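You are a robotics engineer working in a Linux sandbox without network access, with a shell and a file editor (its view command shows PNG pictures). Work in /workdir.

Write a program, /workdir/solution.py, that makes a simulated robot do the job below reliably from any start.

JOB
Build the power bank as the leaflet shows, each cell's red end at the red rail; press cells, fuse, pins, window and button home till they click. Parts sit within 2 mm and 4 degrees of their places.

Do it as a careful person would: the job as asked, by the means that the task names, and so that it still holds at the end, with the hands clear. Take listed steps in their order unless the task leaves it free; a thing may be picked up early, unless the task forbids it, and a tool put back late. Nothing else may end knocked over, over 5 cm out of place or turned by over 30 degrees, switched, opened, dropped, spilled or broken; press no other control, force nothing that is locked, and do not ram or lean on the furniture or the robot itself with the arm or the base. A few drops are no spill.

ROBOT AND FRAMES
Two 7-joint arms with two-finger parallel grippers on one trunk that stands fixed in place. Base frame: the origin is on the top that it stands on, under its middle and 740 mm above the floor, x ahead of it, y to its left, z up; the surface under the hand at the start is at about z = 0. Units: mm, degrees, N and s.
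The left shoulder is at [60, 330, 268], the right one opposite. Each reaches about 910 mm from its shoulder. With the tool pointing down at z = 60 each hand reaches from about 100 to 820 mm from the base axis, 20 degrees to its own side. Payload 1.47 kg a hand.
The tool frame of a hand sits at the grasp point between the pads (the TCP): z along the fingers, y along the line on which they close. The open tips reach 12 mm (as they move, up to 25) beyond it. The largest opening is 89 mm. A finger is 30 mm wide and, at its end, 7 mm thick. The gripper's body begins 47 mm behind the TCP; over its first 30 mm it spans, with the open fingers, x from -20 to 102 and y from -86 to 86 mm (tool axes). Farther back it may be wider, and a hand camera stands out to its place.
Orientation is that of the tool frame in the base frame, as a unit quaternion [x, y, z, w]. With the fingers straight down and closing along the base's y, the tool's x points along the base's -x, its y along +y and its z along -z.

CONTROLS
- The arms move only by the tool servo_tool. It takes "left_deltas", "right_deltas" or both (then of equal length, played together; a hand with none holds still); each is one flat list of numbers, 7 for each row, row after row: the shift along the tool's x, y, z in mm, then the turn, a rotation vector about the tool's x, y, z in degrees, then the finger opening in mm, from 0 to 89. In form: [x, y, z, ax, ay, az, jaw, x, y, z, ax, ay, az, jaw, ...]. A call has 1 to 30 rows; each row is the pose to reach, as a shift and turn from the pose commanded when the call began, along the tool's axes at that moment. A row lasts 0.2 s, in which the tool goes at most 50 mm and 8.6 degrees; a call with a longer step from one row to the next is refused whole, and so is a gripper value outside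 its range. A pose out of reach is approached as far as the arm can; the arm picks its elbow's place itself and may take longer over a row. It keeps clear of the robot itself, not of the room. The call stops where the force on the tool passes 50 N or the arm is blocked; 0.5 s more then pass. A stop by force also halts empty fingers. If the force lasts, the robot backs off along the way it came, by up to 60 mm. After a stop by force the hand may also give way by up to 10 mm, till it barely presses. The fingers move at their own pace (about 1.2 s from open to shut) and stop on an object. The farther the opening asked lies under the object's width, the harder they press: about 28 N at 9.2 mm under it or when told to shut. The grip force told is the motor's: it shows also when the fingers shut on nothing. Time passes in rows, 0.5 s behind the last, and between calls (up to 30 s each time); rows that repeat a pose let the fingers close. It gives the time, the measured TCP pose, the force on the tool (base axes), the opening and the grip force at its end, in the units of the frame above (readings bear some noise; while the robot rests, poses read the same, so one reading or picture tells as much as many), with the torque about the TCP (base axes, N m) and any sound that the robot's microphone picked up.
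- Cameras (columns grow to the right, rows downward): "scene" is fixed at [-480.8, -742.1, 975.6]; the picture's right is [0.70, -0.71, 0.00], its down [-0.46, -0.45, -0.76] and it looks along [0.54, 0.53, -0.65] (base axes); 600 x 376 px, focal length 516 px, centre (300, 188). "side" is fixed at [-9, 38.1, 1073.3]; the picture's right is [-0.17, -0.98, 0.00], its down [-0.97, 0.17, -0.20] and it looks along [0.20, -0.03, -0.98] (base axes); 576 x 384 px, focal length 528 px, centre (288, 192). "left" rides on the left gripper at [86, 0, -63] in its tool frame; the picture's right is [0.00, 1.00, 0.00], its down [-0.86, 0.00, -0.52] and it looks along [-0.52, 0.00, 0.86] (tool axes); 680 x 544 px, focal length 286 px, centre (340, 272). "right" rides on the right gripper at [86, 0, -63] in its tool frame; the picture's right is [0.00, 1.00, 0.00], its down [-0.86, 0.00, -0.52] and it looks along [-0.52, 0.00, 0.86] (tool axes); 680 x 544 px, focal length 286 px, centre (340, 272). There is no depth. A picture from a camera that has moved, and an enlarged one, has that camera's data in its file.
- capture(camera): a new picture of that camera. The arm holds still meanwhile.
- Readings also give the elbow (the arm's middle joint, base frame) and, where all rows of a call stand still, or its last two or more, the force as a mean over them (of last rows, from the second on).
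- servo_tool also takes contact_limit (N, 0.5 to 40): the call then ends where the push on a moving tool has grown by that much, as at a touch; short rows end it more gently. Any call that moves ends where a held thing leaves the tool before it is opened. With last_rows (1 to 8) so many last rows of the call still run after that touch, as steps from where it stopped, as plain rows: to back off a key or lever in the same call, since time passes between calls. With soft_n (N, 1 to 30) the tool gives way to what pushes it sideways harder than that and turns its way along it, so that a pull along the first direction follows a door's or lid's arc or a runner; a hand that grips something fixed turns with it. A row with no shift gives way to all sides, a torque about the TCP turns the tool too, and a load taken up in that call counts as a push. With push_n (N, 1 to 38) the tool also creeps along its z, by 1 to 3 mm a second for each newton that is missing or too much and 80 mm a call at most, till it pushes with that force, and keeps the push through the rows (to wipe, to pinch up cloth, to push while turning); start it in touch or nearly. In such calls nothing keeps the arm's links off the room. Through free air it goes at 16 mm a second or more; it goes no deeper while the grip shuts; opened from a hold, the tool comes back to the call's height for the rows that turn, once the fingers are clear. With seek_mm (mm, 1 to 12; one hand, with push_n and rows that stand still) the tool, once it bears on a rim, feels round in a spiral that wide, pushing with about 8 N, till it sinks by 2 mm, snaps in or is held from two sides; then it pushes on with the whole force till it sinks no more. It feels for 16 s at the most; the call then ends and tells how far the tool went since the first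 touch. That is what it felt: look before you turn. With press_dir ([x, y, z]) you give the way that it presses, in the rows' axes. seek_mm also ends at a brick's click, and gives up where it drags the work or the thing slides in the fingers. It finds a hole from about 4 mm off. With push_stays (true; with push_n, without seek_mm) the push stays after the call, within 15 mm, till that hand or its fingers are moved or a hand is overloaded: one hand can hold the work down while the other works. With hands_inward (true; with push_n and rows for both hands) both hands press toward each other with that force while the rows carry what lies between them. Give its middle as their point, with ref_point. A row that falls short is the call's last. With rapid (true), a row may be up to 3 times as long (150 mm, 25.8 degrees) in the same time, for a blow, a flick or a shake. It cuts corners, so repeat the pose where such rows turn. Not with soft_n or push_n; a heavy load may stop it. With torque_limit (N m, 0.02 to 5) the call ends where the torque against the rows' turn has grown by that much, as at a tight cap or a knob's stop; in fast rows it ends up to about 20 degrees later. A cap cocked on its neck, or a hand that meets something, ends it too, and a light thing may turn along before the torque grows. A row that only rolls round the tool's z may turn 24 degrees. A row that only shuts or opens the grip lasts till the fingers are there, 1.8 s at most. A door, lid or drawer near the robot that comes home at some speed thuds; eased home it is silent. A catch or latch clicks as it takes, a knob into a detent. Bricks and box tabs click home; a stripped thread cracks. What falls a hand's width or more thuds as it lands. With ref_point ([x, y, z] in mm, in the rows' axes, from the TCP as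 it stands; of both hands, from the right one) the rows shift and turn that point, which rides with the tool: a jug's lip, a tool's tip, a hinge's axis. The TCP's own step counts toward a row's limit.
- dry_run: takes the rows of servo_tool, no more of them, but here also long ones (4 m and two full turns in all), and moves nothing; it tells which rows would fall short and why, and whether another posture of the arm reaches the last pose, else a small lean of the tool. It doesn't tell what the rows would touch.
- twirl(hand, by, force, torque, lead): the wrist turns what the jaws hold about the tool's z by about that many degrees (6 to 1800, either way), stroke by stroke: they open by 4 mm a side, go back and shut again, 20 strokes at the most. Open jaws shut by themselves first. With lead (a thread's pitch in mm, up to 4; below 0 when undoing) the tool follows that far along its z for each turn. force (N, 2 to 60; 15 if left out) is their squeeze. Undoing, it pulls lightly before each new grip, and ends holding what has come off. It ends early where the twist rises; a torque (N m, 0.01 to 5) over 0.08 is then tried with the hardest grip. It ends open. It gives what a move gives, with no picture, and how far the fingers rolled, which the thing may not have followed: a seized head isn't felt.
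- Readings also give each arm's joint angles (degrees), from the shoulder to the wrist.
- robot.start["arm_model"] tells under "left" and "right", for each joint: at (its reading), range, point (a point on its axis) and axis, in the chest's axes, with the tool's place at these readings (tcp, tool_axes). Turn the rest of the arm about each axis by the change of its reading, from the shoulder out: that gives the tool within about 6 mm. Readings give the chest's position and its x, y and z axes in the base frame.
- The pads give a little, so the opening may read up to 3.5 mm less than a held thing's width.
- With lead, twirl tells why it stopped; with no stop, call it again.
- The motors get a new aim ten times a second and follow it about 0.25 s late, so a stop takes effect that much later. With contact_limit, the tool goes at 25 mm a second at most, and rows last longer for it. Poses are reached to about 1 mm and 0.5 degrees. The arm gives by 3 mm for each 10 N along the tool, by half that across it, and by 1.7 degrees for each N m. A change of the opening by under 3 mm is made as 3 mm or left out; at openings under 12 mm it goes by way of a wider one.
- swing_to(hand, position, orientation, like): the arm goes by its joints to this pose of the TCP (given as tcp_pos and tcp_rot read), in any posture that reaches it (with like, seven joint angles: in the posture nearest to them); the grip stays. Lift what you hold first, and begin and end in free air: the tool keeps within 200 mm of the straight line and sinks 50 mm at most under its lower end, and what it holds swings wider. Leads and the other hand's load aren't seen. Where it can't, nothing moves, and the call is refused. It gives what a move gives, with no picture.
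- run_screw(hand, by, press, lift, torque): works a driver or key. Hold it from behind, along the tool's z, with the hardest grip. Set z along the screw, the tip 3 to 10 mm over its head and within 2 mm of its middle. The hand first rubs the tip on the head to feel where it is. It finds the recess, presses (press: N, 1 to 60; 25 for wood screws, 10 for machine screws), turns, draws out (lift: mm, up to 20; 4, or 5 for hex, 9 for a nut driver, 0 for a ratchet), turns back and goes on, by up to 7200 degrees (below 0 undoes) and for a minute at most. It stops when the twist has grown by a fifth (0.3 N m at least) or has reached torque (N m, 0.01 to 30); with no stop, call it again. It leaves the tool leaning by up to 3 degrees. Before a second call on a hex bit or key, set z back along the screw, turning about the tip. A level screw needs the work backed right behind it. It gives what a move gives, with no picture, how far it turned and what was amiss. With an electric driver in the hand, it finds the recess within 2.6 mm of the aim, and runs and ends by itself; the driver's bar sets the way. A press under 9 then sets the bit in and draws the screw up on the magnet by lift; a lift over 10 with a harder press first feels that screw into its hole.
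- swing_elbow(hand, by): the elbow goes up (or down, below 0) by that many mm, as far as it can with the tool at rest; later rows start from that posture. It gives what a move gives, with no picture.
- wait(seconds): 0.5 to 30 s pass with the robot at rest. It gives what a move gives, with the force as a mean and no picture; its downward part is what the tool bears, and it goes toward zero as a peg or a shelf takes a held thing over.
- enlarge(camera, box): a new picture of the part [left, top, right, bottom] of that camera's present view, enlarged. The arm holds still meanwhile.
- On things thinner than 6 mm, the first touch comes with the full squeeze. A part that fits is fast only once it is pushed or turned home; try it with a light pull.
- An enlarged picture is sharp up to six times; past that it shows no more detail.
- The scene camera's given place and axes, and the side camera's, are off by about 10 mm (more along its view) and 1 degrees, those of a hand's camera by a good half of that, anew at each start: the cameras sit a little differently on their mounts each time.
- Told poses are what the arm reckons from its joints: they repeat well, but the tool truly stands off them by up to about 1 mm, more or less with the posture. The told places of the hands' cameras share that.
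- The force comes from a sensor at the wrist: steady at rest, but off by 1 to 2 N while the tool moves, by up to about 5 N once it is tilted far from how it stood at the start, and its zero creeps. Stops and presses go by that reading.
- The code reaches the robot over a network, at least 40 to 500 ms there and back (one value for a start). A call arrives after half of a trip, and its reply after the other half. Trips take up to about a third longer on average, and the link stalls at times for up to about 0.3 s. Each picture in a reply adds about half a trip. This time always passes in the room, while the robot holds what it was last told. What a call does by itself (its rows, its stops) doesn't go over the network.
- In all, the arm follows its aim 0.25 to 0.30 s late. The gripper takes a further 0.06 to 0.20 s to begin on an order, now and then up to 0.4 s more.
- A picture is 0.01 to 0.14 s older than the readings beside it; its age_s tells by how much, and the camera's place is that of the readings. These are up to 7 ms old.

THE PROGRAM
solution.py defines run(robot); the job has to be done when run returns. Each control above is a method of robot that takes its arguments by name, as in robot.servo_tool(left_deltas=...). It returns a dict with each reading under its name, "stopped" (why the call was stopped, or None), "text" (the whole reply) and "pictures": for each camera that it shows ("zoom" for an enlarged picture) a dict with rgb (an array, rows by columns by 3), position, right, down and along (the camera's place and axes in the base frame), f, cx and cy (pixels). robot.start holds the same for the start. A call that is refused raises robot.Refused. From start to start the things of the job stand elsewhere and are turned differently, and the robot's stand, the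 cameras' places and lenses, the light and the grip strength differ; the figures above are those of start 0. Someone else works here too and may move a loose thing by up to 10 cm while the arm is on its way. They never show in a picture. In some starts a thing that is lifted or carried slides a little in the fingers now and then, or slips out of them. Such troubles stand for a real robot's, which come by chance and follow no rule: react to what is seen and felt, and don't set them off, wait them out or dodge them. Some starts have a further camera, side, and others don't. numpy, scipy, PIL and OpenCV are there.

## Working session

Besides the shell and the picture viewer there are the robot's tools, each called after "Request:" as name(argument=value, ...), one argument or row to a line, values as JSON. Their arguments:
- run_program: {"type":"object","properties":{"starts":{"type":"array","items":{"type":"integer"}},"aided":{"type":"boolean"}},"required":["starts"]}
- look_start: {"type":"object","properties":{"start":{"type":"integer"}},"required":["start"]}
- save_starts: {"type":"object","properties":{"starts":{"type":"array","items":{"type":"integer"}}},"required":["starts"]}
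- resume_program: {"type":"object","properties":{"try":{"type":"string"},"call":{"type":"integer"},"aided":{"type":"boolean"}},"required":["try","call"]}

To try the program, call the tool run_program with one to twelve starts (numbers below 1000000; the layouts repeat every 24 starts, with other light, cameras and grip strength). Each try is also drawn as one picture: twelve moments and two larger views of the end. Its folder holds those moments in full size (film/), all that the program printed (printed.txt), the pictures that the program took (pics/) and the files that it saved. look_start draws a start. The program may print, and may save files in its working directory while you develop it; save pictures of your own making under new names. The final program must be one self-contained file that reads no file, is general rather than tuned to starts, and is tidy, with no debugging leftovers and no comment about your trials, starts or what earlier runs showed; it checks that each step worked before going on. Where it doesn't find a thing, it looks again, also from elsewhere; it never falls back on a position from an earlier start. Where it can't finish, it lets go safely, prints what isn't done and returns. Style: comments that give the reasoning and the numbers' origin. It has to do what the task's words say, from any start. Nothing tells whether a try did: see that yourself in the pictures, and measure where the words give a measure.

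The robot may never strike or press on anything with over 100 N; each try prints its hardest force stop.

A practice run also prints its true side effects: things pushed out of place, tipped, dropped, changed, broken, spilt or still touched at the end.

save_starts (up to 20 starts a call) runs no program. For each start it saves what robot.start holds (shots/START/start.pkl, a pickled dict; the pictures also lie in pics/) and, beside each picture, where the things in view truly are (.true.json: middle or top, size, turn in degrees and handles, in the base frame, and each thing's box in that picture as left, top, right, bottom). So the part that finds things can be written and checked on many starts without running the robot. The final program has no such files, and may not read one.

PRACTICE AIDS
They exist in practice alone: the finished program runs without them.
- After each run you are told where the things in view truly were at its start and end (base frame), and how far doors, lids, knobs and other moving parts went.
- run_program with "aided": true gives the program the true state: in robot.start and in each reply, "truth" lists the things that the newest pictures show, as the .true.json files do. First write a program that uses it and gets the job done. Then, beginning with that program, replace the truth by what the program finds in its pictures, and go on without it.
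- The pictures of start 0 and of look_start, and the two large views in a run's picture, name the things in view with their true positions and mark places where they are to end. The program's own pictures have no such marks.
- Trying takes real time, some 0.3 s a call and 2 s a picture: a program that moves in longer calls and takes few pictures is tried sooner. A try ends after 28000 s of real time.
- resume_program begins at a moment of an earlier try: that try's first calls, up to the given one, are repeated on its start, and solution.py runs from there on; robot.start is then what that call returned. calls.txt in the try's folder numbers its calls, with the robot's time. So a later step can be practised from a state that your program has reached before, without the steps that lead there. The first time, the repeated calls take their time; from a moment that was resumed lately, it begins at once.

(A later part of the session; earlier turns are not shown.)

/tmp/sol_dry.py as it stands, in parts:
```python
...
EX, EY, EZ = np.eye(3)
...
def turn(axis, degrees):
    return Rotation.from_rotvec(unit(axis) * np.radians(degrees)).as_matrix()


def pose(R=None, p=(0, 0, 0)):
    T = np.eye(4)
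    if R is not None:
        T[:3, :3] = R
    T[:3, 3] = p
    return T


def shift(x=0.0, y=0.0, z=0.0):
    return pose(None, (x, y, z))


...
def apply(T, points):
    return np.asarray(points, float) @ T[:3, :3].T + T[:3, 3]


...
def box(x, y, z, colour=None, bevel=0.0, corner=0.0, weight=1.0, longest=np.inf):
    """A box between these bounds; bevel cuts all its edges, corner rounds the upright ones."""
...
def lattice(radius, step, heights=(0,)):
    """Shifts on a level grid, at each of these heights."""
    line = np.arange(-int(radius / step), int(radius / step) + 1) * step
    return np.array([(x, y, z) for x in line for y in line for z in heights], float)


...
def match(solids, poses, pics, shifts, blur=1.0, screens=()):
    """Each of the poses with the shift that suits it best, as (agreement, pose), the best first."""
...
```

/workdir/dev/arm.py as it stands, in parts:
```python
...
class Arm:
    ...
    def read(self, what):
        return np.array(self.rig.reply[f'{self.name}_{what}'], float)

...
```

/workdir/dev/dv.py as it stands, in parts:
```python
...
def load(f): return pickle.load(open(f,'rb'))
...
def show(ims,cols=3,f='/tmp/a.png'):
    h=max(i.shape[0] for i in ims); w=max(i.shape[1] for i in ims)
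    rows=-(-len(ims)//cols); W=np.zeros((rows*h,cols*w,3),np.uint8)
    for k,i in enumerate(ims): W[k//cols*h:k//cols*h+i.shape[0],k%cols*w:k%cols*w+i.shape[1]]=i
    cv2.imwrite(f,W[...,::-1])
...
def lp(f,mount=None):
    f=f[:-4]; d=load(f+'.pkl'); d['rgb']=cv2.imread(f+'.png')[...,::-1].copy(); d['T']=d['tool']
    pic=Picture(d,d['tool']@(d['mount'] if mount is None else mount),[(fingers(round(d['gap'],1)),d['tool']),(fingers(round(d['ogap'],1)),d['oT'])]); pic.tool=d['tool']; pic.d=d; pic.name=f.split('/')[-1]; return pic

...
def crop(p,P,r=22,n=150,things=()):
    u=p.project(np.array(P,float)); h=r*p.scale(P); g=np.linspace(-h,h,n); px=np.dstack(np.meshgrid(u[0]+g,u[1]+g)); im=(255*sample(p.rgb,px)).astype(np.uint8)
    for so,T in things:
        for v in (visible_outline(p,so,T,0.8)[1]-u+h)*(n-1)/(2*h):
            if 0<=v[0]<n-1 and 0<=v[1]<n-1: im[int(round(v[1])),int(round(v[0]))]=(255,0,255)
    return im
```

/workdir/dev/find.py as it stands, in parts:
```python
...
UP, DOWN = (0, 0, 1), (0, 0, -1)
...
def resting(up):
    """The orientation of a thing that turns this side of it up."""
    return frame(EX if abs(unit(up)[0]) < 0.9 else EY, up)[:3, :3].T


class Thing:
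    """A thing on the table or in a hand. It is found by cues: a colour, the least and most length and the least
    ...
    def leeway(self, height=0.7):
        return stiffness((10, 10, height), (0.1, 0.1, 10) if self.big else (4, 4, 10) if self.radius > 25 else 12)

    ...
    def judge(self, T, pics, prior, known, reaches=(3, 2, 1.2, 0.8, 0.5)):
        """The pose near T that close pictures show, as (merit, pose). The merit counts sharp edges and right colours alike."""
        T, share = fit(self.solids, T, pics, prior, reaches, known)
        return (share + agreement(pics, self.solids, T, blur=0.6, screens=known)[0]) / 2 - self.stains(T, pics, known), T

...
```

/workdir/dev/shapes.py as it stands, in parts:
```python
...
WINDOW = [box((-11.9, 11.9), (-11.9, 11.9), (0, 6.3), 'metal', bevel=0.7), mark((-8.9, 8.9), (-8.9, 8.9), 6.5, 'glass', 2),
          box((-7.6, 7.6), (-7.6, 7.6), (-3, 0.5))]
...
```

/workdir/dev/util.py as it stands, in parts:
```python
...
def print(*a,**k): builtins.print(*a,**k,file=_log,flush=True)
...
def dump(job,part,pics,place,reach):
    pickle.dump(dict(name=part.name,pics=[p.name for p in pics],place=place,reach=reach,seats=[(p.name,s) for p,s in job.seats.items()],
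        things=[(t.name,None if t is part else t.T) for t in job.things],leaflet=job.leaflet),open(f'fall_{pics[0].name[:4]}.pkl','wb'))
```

```bash
cd /workdir/dev; cat vis.py
```

```text
#IMPORTS
from kin import *
#END
from scipy.spatial import ConvexHull


class Solid:
    """A convex piece of a thing, with its colour. Only pieces with a colour lend their outline to a fit. An edge
    counts by its length, up to longest mm."""

    def __init__(self, points, colour=None, weight=1.0, longest=np.inf):
        hull = ConvexHull(points)
        self.points, self.colour, self.weight, self.longest = hull.points[hull.vertices], colour, weight, longest
        _, first, face = np.unique(np.round(hull.equations, 4) + 0.0, axis=0, return_index=True, return_inverse=True)
        self.planes, face = hull.equations[first], face.ravel()
        edges = [(*np.delete(hull.simplices[i], k), face[i], face[j]) for i, around in enumerate(hull.neighbors)
                 for k, j in enumerate(around) if face[i] < face[j]]
        edges = np.array(edges)
        self.ends, self.sides = hull.points[edges[:, :2]], edges[:, 2:]
        self.low, self.high = self.points.min(axis=0), self.points.max(axis=0)
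        self.middle = (self.low + self.high) / 2
        self.radius = np.linalg.norm(self.points - self.middle, axis=1).max()

    def outline(self, eye, spacing):
        """Points on the outline as seen from the eye, and the edges' directions there."""
        facing = self.planes[:, :3] @ eye + self.planes[:, 3] > 0
        ends = self.ends[facing[self.sides[:, 0]] != facing[self.sides[:, 1]]]
        way = ends[:, 1] - ends[:, 0]
        if not len(way):
            return np.empty((2, 0, 3))
        length = np.linalg.norm(way, axis=1)
        n, share = int(np.clip(length.sum() / spacing, 12, 160)), np.minimum(length, self.longest)
        reach = np.cumsum(share)
        at = (np.arange(n) + 0.5) * reach[-1] / n
        k = np.searchsorted(reach, at)
        return ends[k, 1] - way[k] * ((reach[k] - at) / share[k])[:, None], unit(way[k])

    def placed(self, T, weight=1.0):
        return Solid(apply(T, self.points), self.colour, self.weight * weight, self.longest)

    def entry(self, eye, rays):
        """How far along each ray (in its lengths) it enters this piece; inf where it passes by."""
        rate = rays @ self.planes[:, :3].T
        at = -(self.planes[:, :3] @ eye + self.planes[:, 3]) / np.where(np.abs(rate) < 1e-9, 1e-9, rate)
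        enter, leave = np.where(rate < -1e-9, at, 0).max(axis=1), np.where(rate >= -1e-9, at, np.inf).min(axis=1)
        return np.where(enter < leave, enter, np.inf)


def gaps(points, things, most):
    """For sets of points (sets, points, 3): how near each set comes to each piece of these (solids, pose) that any
    comes nearer than most. Below 0 is inside."""
    found = [np.full(len(points), float(most))]
    low, high = points.min(axis=0), points.max(axis=0)
    centres, spread = (low + high) / 2, np.linalg.norm(high - low, axis=1, keepdims=True) / 2
    for solids, T in things:
        local = apply(inv(T), centres)[:, None]
        outside = np.maximum(np.maximum([s.low for s in solids] - local, local - [s.high for s in solids]), 0)
        near = np.linalg.norm(outside, axis=2) < spread + 1.5 * most
        for k in np.nonzero(near.any(axis=0))[0]:
            planes = (solids[k].planes @ inv(T)).astype(np.float32)
            these = points[:, near[:, k]].astype(np.float32).reshape(-1, 3)
            gap = (planes[:, :3] @ these.T + planes[:, 3:]).max(axis=0).reshape(len(points), -1).min(axis=1)
            found.append(np.minimum(gap, most))
    return np.array(found)


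def box(x, y, z, colour=None, bevel=0.0, corner=0.0, weight=1.0, longest=np.inf):
    """A box between these bounds; bevel cuts all its edges, corner rounds the upright ones."""
    middle, half = np.mean([x, y, z], axis=1), np.abs(np.diff([x, y, z])[:, 0]) / 2
    signs = np.array([(a, b, c) for a in (-1, 1) for b in (-1, 1) for c in (-1, 1)])
    if corner:
        cuts = [(corner - (corner - b) * np.cos(a), corner - (corner - b) * np.sin(a), bevel - b)
                for a in np.linspace(0, np.pi / 2, 4) for b in {0.0, bevel}]
    else:
        cuts = bevel * (1 - np.eye(3))
    return Solid(np.vstack([middle + signs * (half - cut) for cut in cuts]), colour, weight, longest)


def rod(radius, z, colour=None, bevels=(0, 0), at=(0, 0), weight=1.0):
    """An upright cylinder, with these bevels at its foot and its top."""
    a = np.arange(24) * np.pi / 12
    ring = np.column_stack([np.cos(a), np.sin(a)]) * 1.004          # the polygon's mean radius is then the circle's
    levels = {(radius - bevels[0], z[0]), (radius, z[0] + bevels[0]), (radius, z[1] - bevels[1]), (radius - bevels[1], z[1])}
    return Solid(np.vstack([np.column_stack([at + r * ring, np.full(24, h)]) for r, h in levels]), colour, weight)


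def band(value, low, high, soft):
    return np.clip(np.minimum(value - low, high - value) / soft + 0.5, 0, 1)


# Hue (degrees), saturation and brightness of each colour; the bounds lie midway between the things' own colours.
COLOURS = {'red': ((-20, 13), (0.5, 2), (0.1, 2)), 'orange': ((14, 32), (0.52, 2), (0.12, 2)),
           'yellow': ((34, 64), (0.5, 2), (0.2, 2)), 'green': ((138, 175), (0.46, 2), (0.12, 2)),
           'pcb': ((95, 165), (0.33, 2), (0.06, 0.5)), 'blue': ((188, 228), (0.16, 2), (0.22, 2)),
           'white': ((-99, 400), (-1, 0.27), (0.36, 2)), 'grey': ((-99, 400), (-1, 0.22), (-1, 0.52)),
           'black': ((-99, 400), (-1, 2), (-1, 0.24)), 'metal': ((-99, 400), (-1, 0.25), (0.25, 2)),
           'glass': ((-99, 400), (-1, 2), (-1, 0.31))}


class Picture:
    """A picture with the true pose of its camera (x right, y down, z along the view) and what hides things in it."""

    def __init__(self, shot, camera, screens=()):
        self.rgb = shot['rgb']
        self.f, self.centre = shot['f'], np.array([shot['cx'], shot['cy']]) - 0.5     # pixel (0, 0) has its middle at 0.5
        self.T, self.screens = camera, list(screens)
        self.size = np.array(self.rgb.shape[1::-1])
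        # the square root evens out the edges in the shade and those in the light; whole numbers save memory
        self.smooth = cv2.GaussianBlur((np.sqrt(np.arange(256) / 255 + 0.01) * 65000).astype(np.uint16)[self.rgb], (0, 0), 0.7)
        self.maps = {}

    def like(self, colour):
        """How like that colour each pixel is, from 0 to 255."""
        if colour not in self.maps:
            planes = cv2.split(cv2.cvtColor(cv2.GaussianBlur(self.rgb, (0, 0), 0.6), cv2.COLOR_RGB2HSV_FULL))
            level = np.arange(256) / 256
            scales = ((level * 360 + 30) % 360 - 30, level, level)
            like = np.full(self.rgb.shape[:2], 255, np.uint8) if colour != 'white' else 255 - self.like('blue')    # trays in the glare
            for plane, scale, bounds, soft in zip(planes, scales, COLOURS[colour], (5, 0.1, 0.1)):
                like = cv2.multiply(like, cv2.LUT(plane, (255 * band(scale, *bounds, soft)).astype(np.uint8)), scale=1 / 255)
            self.maps[colour] = like
        return self.maps[colour]

    @property
    def eye(self):
        return self.T[:3, 3]

    def project(self, points):
        c = apply(inv(self.T), points)
        return self.centre + self.f * c[..., :2] / np.maximum(c[..., 2:], 1.0)

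    def rays(self, pixels):
        d = (np.asarray(pixels, float) - self.centre) / self.f
        return np.concatenate([d, np.ones(d.shape[:-1] + (1,))], axis=-1) @ self.T[:3, :3].T

    def on_level(self, pixels, z):
        d = self.rays(pixels)
        return self.eye + d * ((z - self.eye[2]) / np.minimum(d[..., 2], -1e-6))[..., None]

    def inside(self, pixels, margin=0.0):
        return np.all((pixels >= margin) & (pixels <= self.size - 1 - margin), axis=-1)

    def scale(self, point):
        """Pixels for a mm at this point."""
        return self.f / max(apply(inv(self.T), point)[2], 1.0)


def sample(image, pixels):
    """The image's values at these pixels, from 0 to 1."""
    values = cv2.remap(image, pixels.astype(np.float32), None, cv2.INTER_LINEAR, borderMode=cv2.BORDER_REPLICATE)
    return values * np.float32(1 / np.iinfo(image.dtype).max)


def depth_to(things, eye, rays):
    """How far along each ray the nearest of these (solids, pose) lies."""
    t, ways = np.full(len(rays), np.inf), unit(rays)
    for solids, T in things:
        local_eye, local = apply(inv(T), eye), rays @ T[:3, :3]
        offsets = apply(T, [s.middle for s in solids]) - eye
        misses = (offsets ** 2).sum(axis=1)[:, None] - (offsets @ ways.T) ** 2
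        near = misses < np.array([[s.radius ** 2] for s in solids])
        for k in np.nonzero(near.any(axis=1))[0]:
            t[near[k]] = np.minimum(t[near[k]], solids[k].entry(local_eye, local[near[k]]))
    return t


def visible_outline(pic, solids, T, spacing, screens=()):
    """The outline points of a thing at pose T that the picture can show: their places, pixels, outward normals, pieces."""
    eye = apply(inv(T), pic.eye)
    found = [(*s.outline(eye, spacing), k) for k, s in enumerate(solids) if s.colour]
    points, along = (np.vstack([f[i] for f in found]) for i in (0, 1))
    piece = np.concatenate([np.full(len(f[0]), f[2]) for f in found])
    outward = unit(np.cross(along, points - eye))
    outward *= np.sign(np.einsum('ij,ij->i', outward, points - np.array([s.middle for s in solids])[piece]))[:, None]
    world = apply(T, points)
    pixels = pic.project(world)
    normals = pic.project(apply(T, points + 0.1 * along)) - pixels
    normals = unit(normals[:, ::-1] * (1, -1))
    normals *= np.sign(np.einsum('ij,ij->i', normals, pic.project(apply(T, points + 0.1 * outward)) - pixels))[:, None]
    seen = pic.inside(pixels, 3)
    # a ray that passes just outside the outline must get that far; other things must leave room to both sides
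    rays = apply(T, points + 0.15 * outward)[seen] - pic.eye
    reach = 1 - 0.6 / np.linalg.norm(rays, axis=1)
    clear = depth_to([(solids, T)], pic.eye, rays) > reach
    others = [*pic.screens, *screens]
    if others:
        rays = np.vstack([apply(T, points + side * outward)[seen] for side in (-0.7, 0.7)]) - pic.eye
        clear &= (depth_to(others, pic.eye, rays) > 1 - 1.5 / np.linalg.norm(rays, axis=1)).reshape(2, -1).all(axis=0)
    seen[seen] = clear
    return world[seen], pixels[seen], normals[seen], piece[seen]


def find_edges(pic, pixels, normals, reach, inner=None):
    """The best edge along each normal within reach pixels: its offset and its strength.
    inner(pixels) tells how like the piece's own colour the picture is there."""
    n = int(np.ceil(reach)) + 3
    t = np.arange(-n, n + 1.0)
    line = pixels[:, None] + t[None, :, None] * normals[:, None]
    sideways = normals[:, None, ::-1] * (1, -1)
    profile = sum(sample(pic.smooth, line + k * sideways) for k in (-1.2, 0, 1.2)) / 3
    step = np.zeros(line.shape[:2])
    step[:, 1:-1] = np.linalg.norm(profile[:, 2:] - profile[:, :-2], axis=2)
    merit = np.minimum(step, 0.12) + 0.15 * step
    if inner is not None:
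        like = np.pad(inner(line), ((0, 0), (4, 4)), mode='edge')
        before = sum(like[:, k:k + len(t)] for k in (0, 1, 2)) / 3
        after = sum(like[:, k:k + len(t)] for k in (6, 7, 8)) / 3
        merit = merit * (0.1 + before) * (1.3 - after)
    merit *= np.exp(-0.5 * (t / reach) ** 2)
    merit[:, 1:-1] *= (step[:, 1:-1] >= step[:, 2:]) & (step[:, 1:-1] >= step[:, :-2])
    best = np.argmax(merit[:, 2:-2], axis=1) + 2
    rows = np.arange(len(best))
    a, b, c = (step[rows, best + k] for k in (-1, 0, 1))
    offset = t[best] + np.clip(0.5 * (a - c) / np.minimum(a - 2 * b + c, -1e-6), -0.5, 0.5)
    return offset, np.where(merit[rows, best] > 0, b, 0.0)


def moved(T, change):
    """The pose T shifted by change[:3] and turned about its own origin by the rotation vector change[3:], in base axes."""
    return pose(Rotation.from_rotvec(change[3:]).as_matrix() @ T[:3, :3], T[:3, 3] + change[:3])


def edge_rows(pic, world, normals, origin):
    """How each outline point moves along its normal, in pixels, as the thing shifts and turns about the origin."""
    c = apply(inv(pic.T), world)
    g = np.column_stack([normals, -np.einsum('ij,ij->i', normals, c[:, :2]) / c[:, 2]]) * pic.f / c[:, 2:]
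    g = g @ pic.T[:3, :3].T
    return np.hstack([g, np.cross(world - origin, g)])


def edge_terms(pic, solids, T, reach, screens=()):
    """Edges near the thing's outline (reach in mm): their rows and offsets in mm, their weights and their pieces."""
    scale = pic.scale(T[:3, 3])
    world, pixels, normals, piece = visible_outline(pic, solids, T, max(0.7, 2.5 / scale), screens)
    offset, strength = np.zeros((2, len(piece)))
    colours = np.array([s.colour or '' for s in solids])[piece]
    for colour in set(colours):
        these = colours == colour
        inner = (lambda line: sample(pic.like(colour), line)) if colour in COLOURS else None
        offset[these], strength[these] = find_edges(pic, pixels[these], normals[these], max(reach * scale, 1.5), inner)
    weight = np.array([s.weight for s in solids])[piece] * np.clip((strength - 0.015) / 0.06, 0, 1)
    return edge_rows(pic, world, normals, T[:3, 3]) / scale, offset / scale, weight, piece


def stiffness(shifts, turns, axes=np.eye(3)):
    """The information in knowing a pose to within these mm and degrees, along these axes."""
    A = np.kron(np.eye(2), axes[:3, :3])
    return A @ np.diag(1 / np.r_[np.broadcast_to(shifts, 3), np.radians(np.broadcast_to(turns, 3))] ** 2) @ A.T


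def offset_of(T, start):
    return np.r_[T[:3, 3] - start[:3, 3], Rotation.from_matrix(T[:3, :3] @ start[:3, :3].T).as_rotvec()]


VIEW_ERROR = stiffness(0.3, 0.05)                                   # how well the arm knows where its camera is


def solve_edges(terms, prior, drift, slack, tolerance):
    """One robust step for the unknowns and for each view's own error. terms: for each view its rows for the unknowns,
    its rows for its own error, offsets and weights. drift: how far the unknowns are from their prior's middle."""
    step, own = np.zeros(len(prior)), np.zeros_like(slack)
    for width in (2 * tolerance, tolerance, tolerance):
        H, g, kept = prior.copy(), -prior @ drift, []
        for (A, B, offset, weight), before, now in zip(terms, slack, own):
            w = weight / (1 + ((offset - A @ step - B @ now) / width) ** 2) ** 2 / 0.5 ** 2     # 0.5 mm: neighbours err alike
            Aw, Bw = A.T * w, B.T * w
            spread = np.linalg.inv(Bw @ B + VIEW_ERROR)
            pull, link = Bw @ offset - VIEW_ERROR @ before, Aw @ B
            H += Aw @ A - link @ spread @ link.T
            g += Aw @ offset - link @ spread @ pull
            kept.append((spread, pull, link))
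        step = np.linalg.solve(H, g)
        own = np.array([spread @ (pull - link.T @ step) for spread, pull, link in kept])
    return step, own


def fit(solids, T, pics, prior, reaches=(3, 2, 1.2, 0.8, 0.8), screens=(), middle=None):
    """The pose near T at which the thing's outline lies on edges in all the pictures, as the arm reckons it from where it
    took the last one, and the share of the outline that does."""
    middle = T if middle is None else middle
    slack = np.zeros((len(pics), 6))
    for reach in reaches:
        found = [edge_terms(pic, solids, moved(T, d), reach, screens) for pic, d in zip(pics, slack)]
        step, own = solve_edges([(A, A, offset, w) for A, offset, w, _ in found], prior, offset_of(T, middle), slack, reach / 2)
        T, slack = moved(T, step), slack + own
    hits, count = 0.0, 1e-9
    for pic, (A, offset, w, piece), d in zip(pics, found, own):
        hits += np.sum(w * (np.abs(offset - A @ (step + d)) < 0.25 + 0.6 / pic.scale(T[:3, 3])))
        count += sum(solids[k].weight for k in piece)
    return moved(T, slack[-1]), hits / count


def lattice(radius, step, heights=(0,)):
    """Shifts on a level grid, at each of these heights."""
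    line = np.arange(-int(radius / step), int(radius / step) + 1) * step
    return np.array([(x, y, z) for x in line for y in line for z in heights], float)


def agreement(pics, solids, T, shifts=np.zeros((1, 3)), blur=1.0, screens=()):
    """For each shift of the thing, how well its outline agrees with the pictures, from 0 to 1: blur mm inside it
    there should be the piece's colour, and as far outside something else."""
    total, count = np.zeros(len(shifts)), 10.0
    spacing = max(1.5 * blur, sum(s.radius for s in solids if s.colour) / 60)
    for pic in pics:
        world, _, normals, piece = visible_outline(pic, solids, T, spacing, screens)
        colours = np.array([s.colour or '' for s in solids])[piece]
        weight = np.array([s.weight for s in solids])[piece]
        for colour in sorted(set(colours)):
            these = colours == colour
            c = (apply(inv(pic.T), world[these])[:, None] + shifts @ pic.T[:3, :3]).astype(np.float32)
            at = c[..., :2] * (np.float32(pic.f) / c[..., 2:]) + pic.centre.astype(np.float32)
            side = (normals[these, None] * max(blur * pic.scale(T[:3, 3]), 2.2)).astype(np.float32)
            value = np.clip((np.linalg.norm(sample(pic.smooth, at - side) - sample(pic.smooth, at + side), axis=2) - 0.02) / 0.08, 0, 1)
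            if colour in COLOURS:
                value *= (0.2 + 0.8 * sample(pic.like(colour), at - side)) * (1 - 0.4 * sample(pic.like(colour), at + side))
            if colour == 'glass':                                   # any shadow is as dark, but has no bright frame
                value *= 0.2 + 0.8 * sample(pic.like('metal'), at + side)
            total += weight[these] @ (value * pic.inside(at))
        count += weight.sum()
    return total / count


def match(solids, poses, pics, shifts, blur=1.0, screens=()):
    """Each of the poses with the shift that suits it best, as (agreement, pose), the best first."""
    found = []
    for T in poses:
        scores = agreement(pics, solids, T, shifts, blur, screens)
        found.append((scores.max(), shift(*shifts[scores.argmax()]) @ T))
    return sorted(found, key=lambda f: -f[0])


def uncovered(pic, things, margin=2.5):
    """1 where the picture shows none of these things and none of its own screens, else 0."""
    mask = np.ones(pic.rgb.shape[:2], np.uint8)
    for solids, T in (*things, *pic.screens):
        for solid in solids:
            points = apply(T, solid.points)
            if apply(inv(pic.T), points)[:, 2].min() > 5:
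                hull = cv2.convexHull(np.clip(pic.project(points), -1e4, 1e4).round().astype(np.int32))
                cv2.fillConvexPoly(mask, hull, 0)
                cv2.polylines(mask, [hull], True, 0, int(2 * margin * pic.f / pic.eye[2]) + 1)
    return mask


TABLE_X, TABLE_Y = np.arange(20, 480, dtype=np.float32), np.arange(-480, 500, dtype=np.float32)    # where parts may be


def from_above(pic, image, z):
    """The image as a map of the table at height z, a pixel for each mm; 0 where it shows nothing."""
    lens = np.array([[pic.f, 0, pic.centre[0]], [0, pic.f, pic.centre[1]], [0, 0, 1]])
    H = lens @ pic.T[:3, :3].T @ np.column_stack([EX, EY, (TABLE_X[0], TABLE_Y[0], z) - pic.eye])
    ahead = H[2, 0] * (TABLE_X - TABLE_X[0]) + H[2, 1] * (TABLE_Y - TABLE_Y[0])[:, None] + H[2, 2] > 0
    return ahead * cv2.warpPerspective(image, H, (len(TABLE_X), len(TABLE_Y)), flags=cv2.INTER_LINEAR | cv2.WARP_INVERSE_MAP)


def patches(pics, colour, z, known=(), thin=1):
    """The patches of a colour that the known things don't explain, as if they lay at height z: each one's middle,
    length and direction in degrees. What is thinner than thin mm is left out. The pictures are taken together, as the
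    fingers hide a part of each, and then one by one, as glare bleaches colours in some."""
    votes, found = [], []
    for pic in pics:
        x, y, height = pic.eye.astype(np.float32)
        steep = 1 / (1 + ((TABLE_X - x) ** 2 + (TABLE_Y[:, None] - y) ** 2) / height ** 2) ** 3
        like = from_above(pic, pic.like(colour) * uncovered(pic, known), z)
        votes.append(steep * from_above(pic, uncovered(pic, ()), z) * (like - np.float32(115)))
    for vote in (sum(votes), *votes):
        mask = cv2.morphologyEx((vote > 0).astype(np.uint8), cv2.MORPH_OPEN, cv2.getStructuringElement(cv2.MORPH_ELLIPSE, (thin, thin)))
        for contour in cv2.findContours(mask, cv2.RETR_LIST, cv2.CHAIN_APPROX_SIMPLE)[0]:
            if cv2.contourArea(contour, True) < 0:                  # an outer border, not that of a hole
                (x, y), size, angle = cv2.minAreaRect(contour)
                found.append((np.array([TABLE_X[0] + x, TABLE_Y[0] + y, z], float), max(size) + 1, angle + 90 * (size[1] > size[0])))
    return found
```

```bash
cd /workdir/dev; cat > /tmp/w1.py <<'E'
from dv import *
from find import *
import re
log=open('/workdir/runs/045_start45/log.txt').read().split('\n')
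fs=sorted(glob.glob('/workdir/runs/045_start45/p*look_window.png'))
ins=[l for l in log if l.startswith('inspect')]
print(len(fs),len(ins))
out=[]
for k,l in enumerate(ins):
    v=[np.array(x.split(),float) for x in re.findall(r'\[([^\]]*)\]',l)]
    out.append((fs[2*k:2*k+2],float(l.split()[2]),v[1],v[2]))
pickle.dump(out,open('/tmp/win.pkl','wb'))
for o in out: print(o[0][0][-22:-16],*o[1:])
ims=[crop(lp(f),o[2],22,150) for o in out[1:40:3]+out[-4:] for f in o[0]]
show(ims,9)
E
export OMP_NUM_THREADS=1 OPENBLAS_NUM_THREADS=1; PYTHONPATH=$PYTHONPATH:. timeout 300 python3 /tmp/w1.py
```

```text
90 45
p001_l 0.85 [196.22  92.37  12.97] [ 0. -0.  1.]
p011_l 0.79 [310.82 -80.13   4.52] [ 0.    0.01 -1.  ]
p014_l 0.8 [311.25 -43.9    4.63] [ 0.  0. -1.]
p017_l 0.75 [313.65  -7.56   4.46] [ 0.  0. -1.]
p020_l 0.77 [319.58  -0.89  11.85] [-1.  0. -0.]
p026_l 0.65 [323.47 -11.78   4.77] [ 0.  0. -1.]
p029_l 0.62 [326.28  12.44   4.77] [ 0.  0. -1.]
p032_l 0.8 [330.6   24.27   4.86] [-0.  0. -1.]
p035_l 0.86 [307.18  28.05   4.4 ] [-0.  0. -1.]
p038_l 0.63 [313.9   17.44   4.87] [ 0.  0. -1.]
p041_l 0.71 [301.1   22.87   4.9 ] [ 0.  0. -1.]
p044_l 0.82 [311.99  17.48   4.51] [-0.  0. -1.]
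p047_l 0.79 [317.7    7.18   4.76] [-0. -0. -1.]
p050_l 0.87 [318.27  17.59   4.53] [ 0.  0. -1.]
p053_l 0.85 [307.4   24.27   4.4 ] [-0.  0. -1.]
p056_l 0.85 [318.31  18.04   4.72] [-0. -0. -1.]
p059_l 0.56 [320.77   7.01   4.94] [ 0.  0. -1.]
p065_l 0.81 [320.61   7.29   4.2 ] [ 0.   -0.02 -1.  ]
p068_l 0.85 [315.24  -3.76   4.55] [ 0. -0. -1.]
p071_l 0.82 [304.22   2.61   4.7 ] [ 0.  0. -1.]
p074_l 0.78 [315.44   6.61   4.59] [ 0. -0. -1.]
p077_l 0.65 [331.63  38.89   4.84] [ 0.  0. -1.]
p080_l 0.41 [320.24  45.27   2.76] [-0.    0.01 -1.  ]
p096_l 0.51 [326.11  24.45   3.68] [0. 0. 1.]
p103_l 0.52 [322.15  44.12   3.77] [-0.    0.01 -1.  ]
p106_l 0.83 [305.7   13.8    4.22] [-0.01  0.   -1.  ]
p109_l 0.88 [317.31   7.78   4.61] [ 0. -0. -1.]
p112_l 0.87 [310.78  -3.43   4.44] [ 0.  0. -1.]
p115_l 0.6 [329.46  28.7    4.83] [ 0. -0. -1.]
p118_l 0.88 [308.3   41.72   4.45] [ 0.  0. -1.]
p121_l 0.86 [314.53  37.97   4.38] [ 0.  0. -1.]
p124_l 0.83 [308.95  33.56   4.34] [ 0.  0. -1.]
p127_l 0.88 [304.44  40.44   4.44] [ 0.  0. -1.]
p130_l 0.62 [335.23  24.3    4.8 ] [ 0. -0. -1.]
p133_l 0.63 [344.94  24.55   4.94] [ 0. -0. -1.]
p136_l 0.87 [321.4   23.89   4.55] [ 0. -0. -1.]
p139_l 0.85 [308.83   4.45   4.5 ] [ 0. -0. -1.]
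p142_l 0.88 [308.86  16.98   4.73] [ 0. -0. -1.]
p145_l 0.49 [335.04  35.54   4.14] [-0. -0.  1.]
p151_l 0.45 [333.23  34.87   3.34] [-0. -0.  1.]
p159_l 0.83 [238.3   95.43   8.88] [-0. -0. -1.]
p162_l 0.77 [240.64  94.9    8.8 ] [-0. -0. -1.]
p167_l 0.67 [266.08  70.59  17.41] [ 0.03  0.05 -1.  ]
p170_l 0.67 [266.09  71.77  11.5 ] [-0.68 -0.26 -0.69]
p177_l 0.79 [265.96  70.61  17.21] [ 0.02  0.04 -1.  ]
```

View /tmp/a.png

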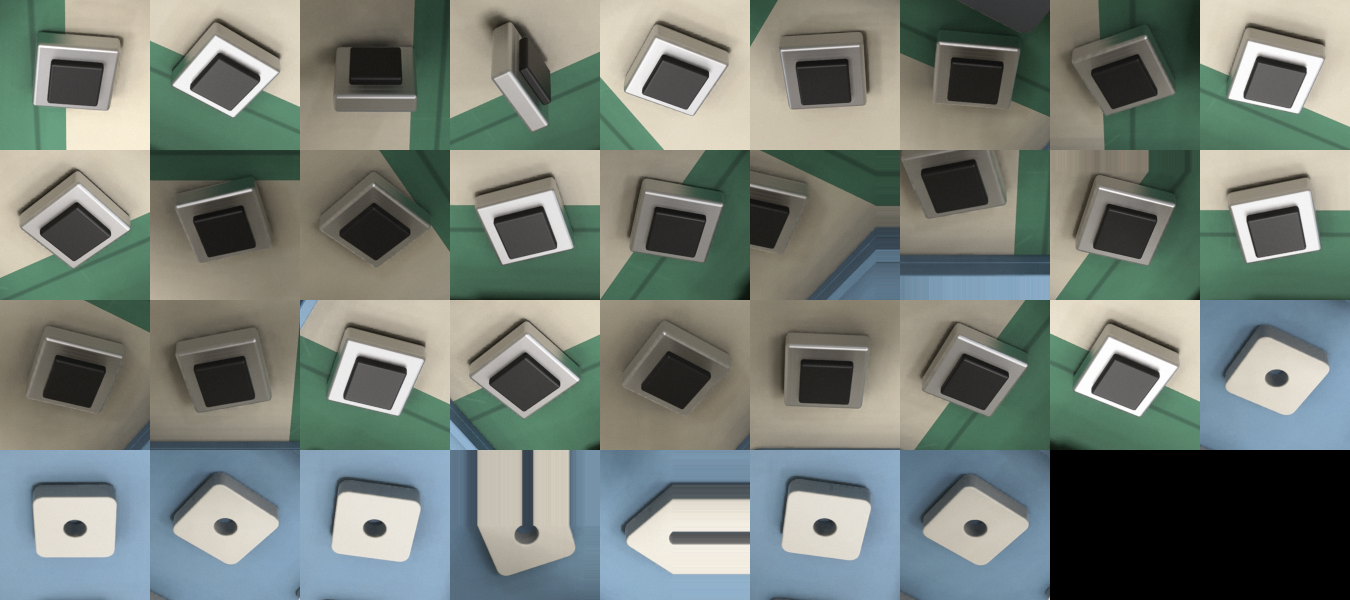

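```bash
cd /workdir/dev; cat > /tmp/w2.py <<'E'
from dv import *
from find import *
W=load('/tmp/win.pkl')
def mk(col,w): return Thing('window',WINDOW[:2]+[box((-7.6,7.6),(-7.6,7.6),(-3,0.5),col,bevel=0.4,weight=w)],[],period=90,levels=(0,4,6))
parts=[mk(None,1),mk('edge',2),mk('glass',2),mk('edge',1.5)]
for fs,m,P,up in W[:23:2]+W[33:38]+W[-7:]:
    pics=[lp(f) for f in fs]; out=[]
    for part in parts:
        r=[]
        for u in (DOWN,UP):
            z0=max(P[2]-4.65,0) if P[2]>8 else 0
            poses=[pose(turn(EZ,y)@resting(u),P)@shift(*-part.middle) for y in range(0,90,6)]
            poses=[shift(z=z0-apply(T,part.points)[:,2].min())@T for T in poses]
            T=match(part.solids,poses,pics,lattice(6,1.5,(-3,0,3)),1.2)[0][1]
            mm,T=part.judge(T,pics,part.leeway(2),()); r.append(f'{mm:.2f}@{apply(T,part.points)[:,2].min():4.1f}')
        out.append(' '.join(r))
    print(fs[0][-22:-18],m,up.round(),' | '.join(out))
E
export OMP_NUM_THREADS=1 OPENBLAS_NUM_THREADS=1; PYTHONPATH=$PYTHONPATH:. timeout 500 python3 /tmp/w2.py
```

```text
p001 0.85 [ 0. -0.  1.] 0.68@ 8.6 0.87@ 8.2 | 0.66@ 9.8 0.87@ 8.2 | 0.64@ 9.9 0.87@ 8.2 | 0.63@10.0 0.87@ 8.2
p014 0.8 [ 0.  0. -1.] 0.74@-0.3 0.55@-3.8 | 0.79@-0.7 0.55@-3.8 | 0.71@-0.8 0.55@-3.8 | 0.76@-0.4 0.55@-3.8
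p020 0.77 [-1.  0. -0.] 0.37@ 2.5 0.26@ 7.1 | 0.38@ 3.8 0.26@ 7.1 | 0.29@ 8.3 0.26@ 7.1 | 0.35@ 3.7 0.26@ 7.1
p029 0.62 [ 0.  0. -1.] 0.33@-2.3 0.38@-3.5 | 0.76@-1.0 0.38@-3.5 | 0.74@-1.0 0.38@-3.5 | 0.69@-0.5 0.38@-3.5
p035 0.86 [-0.  0. -1.] 0.77@-0.8 0.48@-3.0 | 0.85@-1.0 0.48@-3.0 | 0.78@-1.0 0.48@-3.0 | 0.84@-0.8 0.48@-3.0
p041 0.71 [ 0.  0. -1.] 0.64@-1.9 0.44@-3.2 | 0.77@-0.7 0.44@-3.2 | 0.74@-0.7 0.44@-3.2 | 0.73@-0.2 0.44@-3.2
p047 0.79 [-0. -0. -1.] 0.70@-0.5 0.46@-2.5 | 0.83@-1.0 0.46@-2.5 | 0.81@-1.0 0.46@-2.5 | 0.80@-0.7 0.46@-2.5
p053 0.85 [-0.  0. -1.] 0.78@-1.2 0.53@-4.1 | 0.82@-1.0 0.53@-4.1 | 0.76@-1.0 0.53@-4.1 | 0.82@-0.8 0.53@-4.1
p059 0.56 [ 0.  0. -1.] 0.46@ 1.5 0.47@-3.9 | 0.68@-0.7 0.47@-3.9 | 0.65@-0.7 0.47@-3.9 | 0.64@-0.4 0.47@-3.9
p068 0.85 [ 0. -0. -1.] 0.79@-0.5 0.56@-3.6 | 0.82@-0.5 0.56@-3.6 | 0.74@-0.5 0.56@-3.6 | 0.80@-0.4 0.56@-3.6
p074 0.78 [ 0. -0. -1.] 0.74@-0.8 0.54@-3.9 | 0.78@-1.3 0.54@-3.9 | 0.77@-1.3 0.54@-3.9 | 0.76@-0.9 0.54@-3.9
p080 0.41 [-0.  0. -1.] 0.44@-2.6 0.21@-5.2 | 0.25@-5.6 0.21@-5.2 | 0.25@-4.4 0.21@-5.2 | 0.27@-6.1 0.21@-5.2
p130 0.62 [ 0. -0. -1.] 0.57@-0.2 0.39@-4.0 | 0.72@-1.0 0.39@-4.0 | 0.69@-1.1 0.39@-4.0 | 0.70@-0.6 0.39@-4.0
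p133 0.63 [ 0. -0. -1.] 0.48@-2.8 0.40@-3.4 | 0.74@-0.7 0.40@-3.4 | 0.72@-0.7 0.40@-3.4 | 0.70@-0.4 0.40@-3.4
p136 0.87 [ 0. -0. -1.] 0.82@-0.6 0.56@-3.3 | 0.82@-0.7 0.56@-3.3 | 0.80@-0.7 0.56@-3.3 | 0.82@-0.7 0.56@-3.3
p139 0.85 [ 0. -0. -1.] 0.81@-1.3 0.53@-4.3 | 0.82@-1.2 0.53@-4.3 | 0.77@-1.2 0.53@-4.3 | 0.81@-1.0 0.53@-4.3
p142 0.88 [ 0. -0. -1.] 0.83@-0.2 0.50@-2.9 | 0.85@-0.3 0.50@-2.9 | 0.77@-0.4 0.50@-2.9 | 0.82@-0.3 0.50@-2.9
p145 0.49 [-0. -0.  1.] 0.67@-1.1 0.56@-4.0 | 0.73@-1.3 0.56@-4.0 | 0.71@-1.3 0.56@-4.0 | 0.72@-1.3 0.56@-4.0
p151 0.45 [-0. -0.  1.] 0.46@-4.5 0.47@-4.8 | 0.77@-1.0 0.47@-4.8 | 0.77@-1.0 0.47@-4.8 | 0.74@-0.7 0.47@-4.8
p159 0.83 [-0. -0. -1.] 0.76@ 3.8 0.29@ 0.4 | 0.36@ 5.4 0.29@ 0.4 | 0.37@ 3.1 0.29@ 0.4 | 0.40@ 3.8 0.29@ 0.4
p162 0.77 [-0. -0. -1.] 0.76@ 3.5 0.29@-1.1 | 0.37@ 4.8 0.29@-1.1 | 0.34@ 4.8 0.29@-1.1 | 0.39@ 3.7 0.29@-1.1
p167 0.67 [ 0.  0. -1.] 0.76@12.3 0.22@ 6.9 | 0.36@13.0 0.22@ 6.9 | 0.33@11.9 0.22@ 6.9 | 0.39@12.2 0.22@ 6.9
p170 0.67 [-1. -0. -1.] 0.85@11.1 0.24@ 6.1 | 0.45@ 3.6 0.24@ 6.1 | 0.39@ 9.4 0.24@ 6.1 | 0.46@ 3.9 0.24@ 6.1
p177 0.79 [ 0.  0. -1.] 0.78@12.2 0.28@ 6.2 | 0.36@12.7 0.28@ 6.2 | 0.35@12.1 0.28@ 6.2 | 0.43@12.2 0.28@ 6.2
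```

```bash
cd /workdir/dev; cat > /tmp/w3.py <<'E'
from dv import *
from find import *
W=load('/tmp/win.pkl')
S=[([lp(f) for f in fs],P) for fs,m,P,up in W[5:22:2] if m>0.6]
for half,deep,bev in [(7.6,3,0.4),(7.4,3,0.4),(7.3,3,0.4),(7.6,2.5,0.4),(7.4,2.5,0.4),(7.4,2.7,0.7),(7.6,3,0.7),(7.2,3,0.3)]:
    part=Thing('window',WINDOW[:2]+[box((-half,half),(-half,half),(-deep,0.5),'edge',bevel=bev,weight=2)],[],period=90,levels=(0,4,6)); r=[]
    for pics,P in S:
        poses=[pose(turn(EZ,y)@resting(DOWN),P)@shift(*-part.middle) for y in range(0,90,6)]
        poses=[shift(z=-apply(T,part.points)[:,2].min())@T for T in poses]
        T=match(part.solids,poses,pics,lattice(6,1.5),1.2)[0][1]
        mm,T=part.judge(T,pics,part.leeway(2),()); r.append((mm,apply(T,part.points)[:,2].min()))
    print(half,deep,bev,np.mean(r,axis=0))
E
export OMP_NUM_THREADS=1 OPENBLAS_NUM_THREADS=1; PYTHONPATH=$PYTHONPATH:. timeout 500 python3 /tmp/w3.py; cat ed.py
```

```text
7.6 3 0.4 [ 0.81 -1.  ]
7.4 3 0.4 [ 0.85 -0.14]
7.3 3 0.4 [0.85 0.33]
7.6 2.5 0.4 [ 0.81 -0.47]
7.4 2.5 0.4 [0.82 0.42]
7.4 2.7 0.7 [0.81 0.57]
7.6 3 0.7 [ 0.84 -0.37]
7.2 3 0.3 [0.85 0.43]
def sub(f,*pairs):
    f='/workdir/dev/'+f; s=open(f).read()
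    for a,b in zip(pairs[::2],pairs[1::2]):
        assert s.count(a)==1,(f,a,s.count(a)); s=s.replace(a,b)
    open(f,'w').write(s)
def between(f,start,end,new):
    f='/workdir/dev/'+f; s=open(f).read(); assert s.count(start)==1,(start,s.count(start)); i=s.index(start); j=s.index(end,i+1) if end else len(s)
    open(f,'w').write(s[:i]+new+s[j:])
```

```bash
cd /workdir/dev; cat kin.py eye.py
```

```text
import contextlib
import functools
from collections import namedtuple

import numpy as np
import cv2
from scipy.spatial.transform import Rotation

EX, EY, EZ = np.eye(3)


def unit(v):
    v = np.asarray(v, float)
    return v / np.maximum(np.linalg.norm(v, axis=-1, keepdims=True), 1e-12)


def turn(axis, degrees):
    return Rotation.from_rotvec(unit(axis) * np.radians(degrees)).as_matrix()


def pose(R=None, p=(0, 0, 0)):
    T = np.eye(4)
    if R is not None:
        T[:3, :3] = R
    T[:3, 3] = p
    return T


def shift(x=0.0, y=0.0, z=0.0):
    return pose(None, (x, y, z))


def spin(axis, degrees):
    return pose(turn(axis, degrees))


def inv(T):
    return pose(T[:3, :3].T, -T[:3, :3].T @ T[:3, 3])


def apply(T, points):
    return np.asarray(points, float) @ T[:3, :3].T + T[:3, 3]


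def around(points, margin):
    """The points, each moved by this margin to all six sides."""
    return np.vstack([points + d for d in margin * np.vstack([np.eye(3), -np.eye(3)])])


def frame(x, z, p=(0, 0, 0)):
    """The pose with that z axis and an x axis as near to x as can be."""
    z = unit(z)
    y = unit(np.cross(z, x))
    return pose(np.column_stack([np.cross(y, z), y, z]), p)


def down(yaw=0.0, tilt=0.0):
    """Tool axes with the fingers down. At yaw 0 the camera is on the robot's side; a tilt above 0 raises it."""
    return turn(EZ, yaw) @ np.diag([-1.0, 1.0, -1.0]) @ turn(EY, tilt)


def between(A, B, share):
    """The pose that far along the straight way from A to B."""
    twist = Rotation.from_matrix(A[:3, :3].T @ B[:3, :3]).as_rotvec()
    return pose(A[:3, :3] @ Rotation.from_rotvec(twist * share).as_matrix(), A[:3, 3] + (B[:3, 3] - A[:3, 3]) * share)


def distance(A, B):
    return float(np.linalg.norm(A[:3, 3] - B[:3, 3]))


def angle_between(Ra, Rb):
    return np.degrees(np.arccos(np.clip((np.trace(Ra[:3, :3].T @ Rb[:3, :3]) - 1) / 2, -1, 1)))


class Chain:
    """One arm's kinematics from robot.start['arm_model'], for many postures at once."""

    def __init__(self, start, name):
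        model = start['arm_model'][name]
        chest = np.array(start['chest position'], float)
        self.side = 1.0 if name == 'left' else -1.0
        self.at = np.array(model['at'], float)
        self.low, self.high = np.array(model['range'], float).T
        self.points = np.array(model['point'], float) + chest
        self.axes = unit(model['axis'])
        self.tcp = np.array(model['tcp'], float) + chest
        self.tool = Rotation.from_matrix(np.array(model['tool_axes'], float).T).as_matrix()
        self.skew = np.array([np.cross(np.eye(3), a) for a in self.axes])

    def forward(self, Q):
        Q = np.atleast_2d(Q)
        angle = np.radians(Q - self.at)
        R = np.tile(np.eye(3), (len(Q), 1, 1))
        t = np.zeros((len(Q), 3))
        P, A = np.empty((2, len(Q), 7, 3))
        for i in range(7):
            P[:, i], A[:, i] = R @ self.points[i] + t, R @ self.axes[i]
            K, a = self.skew[i], angle[:, i, None, None]
            R = R @ (np.eye(3) + np.sin(a) * K + (1 - np.cos(a)) * (K @ K))
            t = P[:, i] - R @ self.points[i]
        return P, A, R @ self.tcp + t, R @ self.tool

    def poses(self, Q):
        _, _, p, R = self.forward(Q)
        T = np.tile(np.eye(4), (len(p), 1, 1))
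        T[:, :3, :3], T[:, :3, 3] = R, p
        return T

    def pose_of(self, q):
        return self.poses(q)[0]

    def solve(self, T, seeds, rounds=40, margin=4.0):
        """Damped least squares from each seed; returns the postures and which of them reach T (one pose or one each)."""
        Q = np.array(np.atleast_2d(seeds), float)
        T = np.broadcast_to(T, (len(Q), 4, 4))
        for _ in range(rounds):
            P, A, p, R = self.forward(Q)
            twist = Rotation.from_matrix(T[:, :3, :3] @ R.transpose(0, 2, 1)).as_rotvec()
            error = np.hstack([T[:, :3, 3] - p, 200 * twist])       # 200 mm weigh as much as a radian
            size = np.linalg.norm(error, axis=1)
            if size.max() < 0.3:
                break
            J = np.concatenate([np.cross(A, p[:, None] - P), 200 * A], axis=2).transpose(0, 2, 1)
            for _ in range(2):                                      # a joint at its limit is left out
                step = (J.transpose(0, 2, 1) @ np.linalg.solve(J @ J.transpose(0, 2, 1) + 60 * np.eye(6), error[..., None]))[..., 0]
                held = ((Q <= self.low + margin) & (step < 0)) | ((Q >= self.high - margin) & (step > 0))
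                if not held.any():
                    break
                J = J * ~held[:, None, :]
            step = np.degrees(step)
            step *= np.minimum(1, 25 / np.maximum(np.abs(step).max(axis=1, keepdims=True), 1e-9))
            Q = np.clip(Q + step, self.low + margin, self.high - margin)
        return Q, size < 1.0

    def spheres(self, Q, gap=89.0, load=()):
        """Centres (postures, spheres, 3) and radii of spheres that cover the arm and its load, and each one's link."""
        P, A, p, R = self.forward(Q)
        shoulder, elbow, wrist, flange = P[:, 1], P[:, 3], P[:, 4], P[:, 6]
        up = unit(P[:, 2] - shoulder)
        fore = A[:, 4] * np.sign(np.sum(A[:, 4] * (wrist - elbow), axis=1, keepdims=True))
        knee = wrist - 342.5 * fore
        s2, s4, s6 = -self.side * A[:, 1], self.side * A[:, 3], self.side * A[:, 5]
        x, y, z = R[:, :, 0], R[:, :, 1], R[:, :, 2]
        wide = 22 + gap / 2
        links = [(0, shoulder * (1, 1, 0.1), shoulder * (1, 1, 0.1), 62, 1),
                 (0, shoulder * (1, 1, 0.26), shoulder, 52, 5),
                 (1, shoulder + 50 * s2, shoulder + 100 * s2, 50, 2),
                 (1, shoulder + 100 * s2 + 45 * up, shoulder + 90 * s2 + 100 * up, 52, 2),
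                 (2, shoulder + 45 * s2 + 130 * up, shoulder + 160 * up, 48, 2),
                 (2, shoulder + 210 * up, P[:, 2], 47, 3),
                 (3, elbow, elbow + 90 * s4, 45, 3),
                 (3, (elbow + knee) / 2 + 90 * s4 + 25 * fore, knee + 85 * s4 + 85 * fore, 45, 3),
                 (4, knee + 40 * s4 + 105 * fore, knee + 115 * fore, 46, 2),
                 (4, knee + 150 * fore, knee + 190 * fore, 44, 2),
                 (5, wrist + 45 * s6 - 115 * fore, wrist + 85 * s6 - 60 * fore, 32, 2),
                 (5, wrist + 75 * s6, wrist - 10 * s6, 43, 3),
                 (6, (wrist + flange) / 2 - 50 * z, flange - 125 * z, 44, 2),
                 (6, flange - 85 * z, flange, 43, 3),
                 (7, p - 115 * z, p - 90 * z, 42, 2),
                 (7, p - 100 * z - 35 * x, p - 100 * z + 55 * x, 24, 2),
                 (7, p - 63 * z + 86 * x, p - 63 * z + 86 * x, 24, 1),
                 (7, p - 55 * z - wide * y, p - 55 * z + wide * y, 24, 3),
                 (8, p - 20 * z - (wide - 10) * y, p - 20 * z + (wide - 10) * y, 22, 2),
                 (8, p + 8 * z - (wide - 18) * y, p + 8 * z + (wide - 18) * y, 17, 2)]
        links += [(8, p + R @ centre, p + R @ centre, radius, 1) for centre, radius in load]
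        centres, radii, link = [], [], []
        for k, a, b, r, n in links:
            for t in np.linspace(0, 1, n):
                centres.append(a + (b - a) * t)
                radii.append(r)
                link.append(k)
        return np.stack(centres, axis=1), np.array(radii, float), np.array(link)
#IMPORTS
from shapes import *
#END

BEFORE_WALL = {'left': (459, 369, 272), 'right': (305, -572, 329)}
ON_TABLE = stiffness((10, 10, 0.3), (0.02, 0.02, 10))


def told_camera(shot):
    axes = np.array([shot['right'], shot['down'], shot['along']]).T
    return pose(Rotation.from_matrix(axes).as_matrix(), shot['position'])


class Hand(Arm):
    """An arm with its camera."""

    def __init__(self, rig, name):
        super().__init__(rig, name)
        self.lens = rig.robot.start['pictures'][name]
        self.told_mount = self.mount = inv(self.T) @ told_camera(self.lens)
        self.finger_pictures = []

    def develop(self, shot):
        # the camera's axes are told with more digits than the tool's quaternion
        tool = pose((told_camera(shot) @ inv(self.told_mount))[:3, :3], self.T[:3, 3])
        screens = [(fingers(round(hand.gap, 1)), T) for hand, T in ((self, tool), (self.other, self.other.T))]
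        pic = Picture(shot, tool @ self.mount, screens)
        pic.tool = tool
        keep(self, shot, pic)  #DEV
        return pic

    def enlarged(self, box):
        return self.rig.call('enlarge', camera=self.name, box=[int(round(v)) for v in box])['pictures']['zoom']

    def picture(self, points=None):
        """A picture of the whole view, or enlarged (up to six times) to just hold these points."""
        if points is None:
            return self.develop(self.rig.call('capture', camera=self.name)['pictures'][self.name])
        size = np.array(self.lens['rgb'].shape[1::-1])
        c = apply(inv(self.T @ self.mount), points)
        pixels = np.clip((self.lens['cx'], self.lens['cy']) + self.lens['f'] * c[:, :2] / np.maximum(c[:, 2:], 1), 0, size)
        low, high = pixels.min(axis=0), pixels.max(axis=0)
        half = size / 2 * np.clip(((high - low) / size).max(), 1 / 6, 1)
        middle = np.clip((low + high) / 2, half, size - half)
        return self.develop(self.enlarged([*(middle - half), *(middle + half)]))

    def panorama(self):
        """The whole view at twice the detail, from four enlarged quarters."""
        h, w = self.lens['rgb'].shape[:2]
        tiles = [[self.enlarged([u, v, u + w / 2, v + h / 2]) for u in (0, w / 2)] for v in (0, h / 2)]
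        return self.develop({**tiles[0][0], 'rgb': np.vstack([np.hstack([tile['rgb'] for tile in row]) for row in tiles])})

    def facing(self, point, far, yaw, tilt, above=0.2):
        """The tool pose from which the camera sees the point from that far, above the fingers in its picture."""
        axes = down(yaw, tilt)
        return pose(axes, np.asarray(point, float) - axes @ apply(self.mount, far * unit((0, -above, 1))))

    def go_to_any(self, poses):
        """Go to the one of these poses that is easiest to reach."""
        self.other.park()
        self.rise()
        self.open_wide()
        _, run, _ = self.postures([[T] for T in poses], tries=8, floor=CLUTTER_TOP)
        self.travel_any([[poses[k]] for k in dict.fromkeys(run)][:3])

    def find_fingers(self):
        """Place the camera by the two finger tips, seen against the bare wall ahead."""
        self.other.park()
        self.travel([pose(down(0, -38), BEFORE_WALL[self.name])])
        for jaw in (89, 20):
            self.set_jaw(jaw)
            solids = fingers(round(self.gap, 1))
            if jaw == 89:
                pic = self.picture()
                pic.screens = []
                cube = np.array([(x, y, z) for x, y, _ in lattice(14, 2) for z in range(-14, 15, 2)]) @ pic.tool[:3, :3].T
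                T = match(solids, [pic.tool], [pic], cube, blur=1.5)[0][1]
                self.mount = inv(T) @ pic.T
            tips = [s.points for s in solids[1::4]]
            for points in tips if jaw == 89 else [np.vstack(tips)]:
                pic = self.picture(apply(self.T, np.vstack([points + d for d in (-6, 6)])))
                pic.screens, pic.solids = [], solids
                self.finger_pictures.append(pic)
        self.calibrate()

    def calibrate(self, case=None, pics=()):
        """Fit the camera's place on the hand to the finger pictures and, with the case's pose, to pictures of the case."""
        case = first = np.eye(4) if case is None else case
        prior = np.zeros((12, 12))
        prior[:6, :6], prior[6:, 6:] = stiffness(8, 0.7), ON_TABLE                # the cameras sit off by about that much
        views = self.finger_pictures + list(pics)
        slack = np.zeros((len(views), 6))
        for reach in (3, 2, 1.5, 1, 0.7, 0.7):
            terms = []
            for pic, own in zip(views, slack):
                pic.T = pic.tool @ self.mount
                on_case = pic in pics
                T = moved(case, own) if on_case else pic.tool
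                A, offset, weight, _ = edge_terms(pic, CASE if on_case else pic.solids, T, reach)
                R = pic.T[:3, :3]
                by_mount = -A @ np.block([[R, np.cross(R.T, T[:3, 3] - pic.eye).T], [np.zeros((3, 3)), R]])
                terms.append((np.hstack([by_mount, A * on_case]), A * on_case, offset, weight))
            drift = np.r_[offset_of(inv(self.told_mount) @ self.mount, np.eye(4)), offset_of(case, first)]
            step, own = solve_edges(terms, prior, drift, slack, reach / 2)
            self.mount, case, slack = self.mount @ moved(np.eye(4), step[:6]), moved(case, step[6:]), slack + own
        for pic in views:
            pic.T = pic.tool @ self.mount
        print(self.name, 'mount', (self.mount - self.told_mount)[:3, 3], np.degrees(drift[3:6]), 'slack', slack[:, :3].std(0))  #DEV
        return case
```

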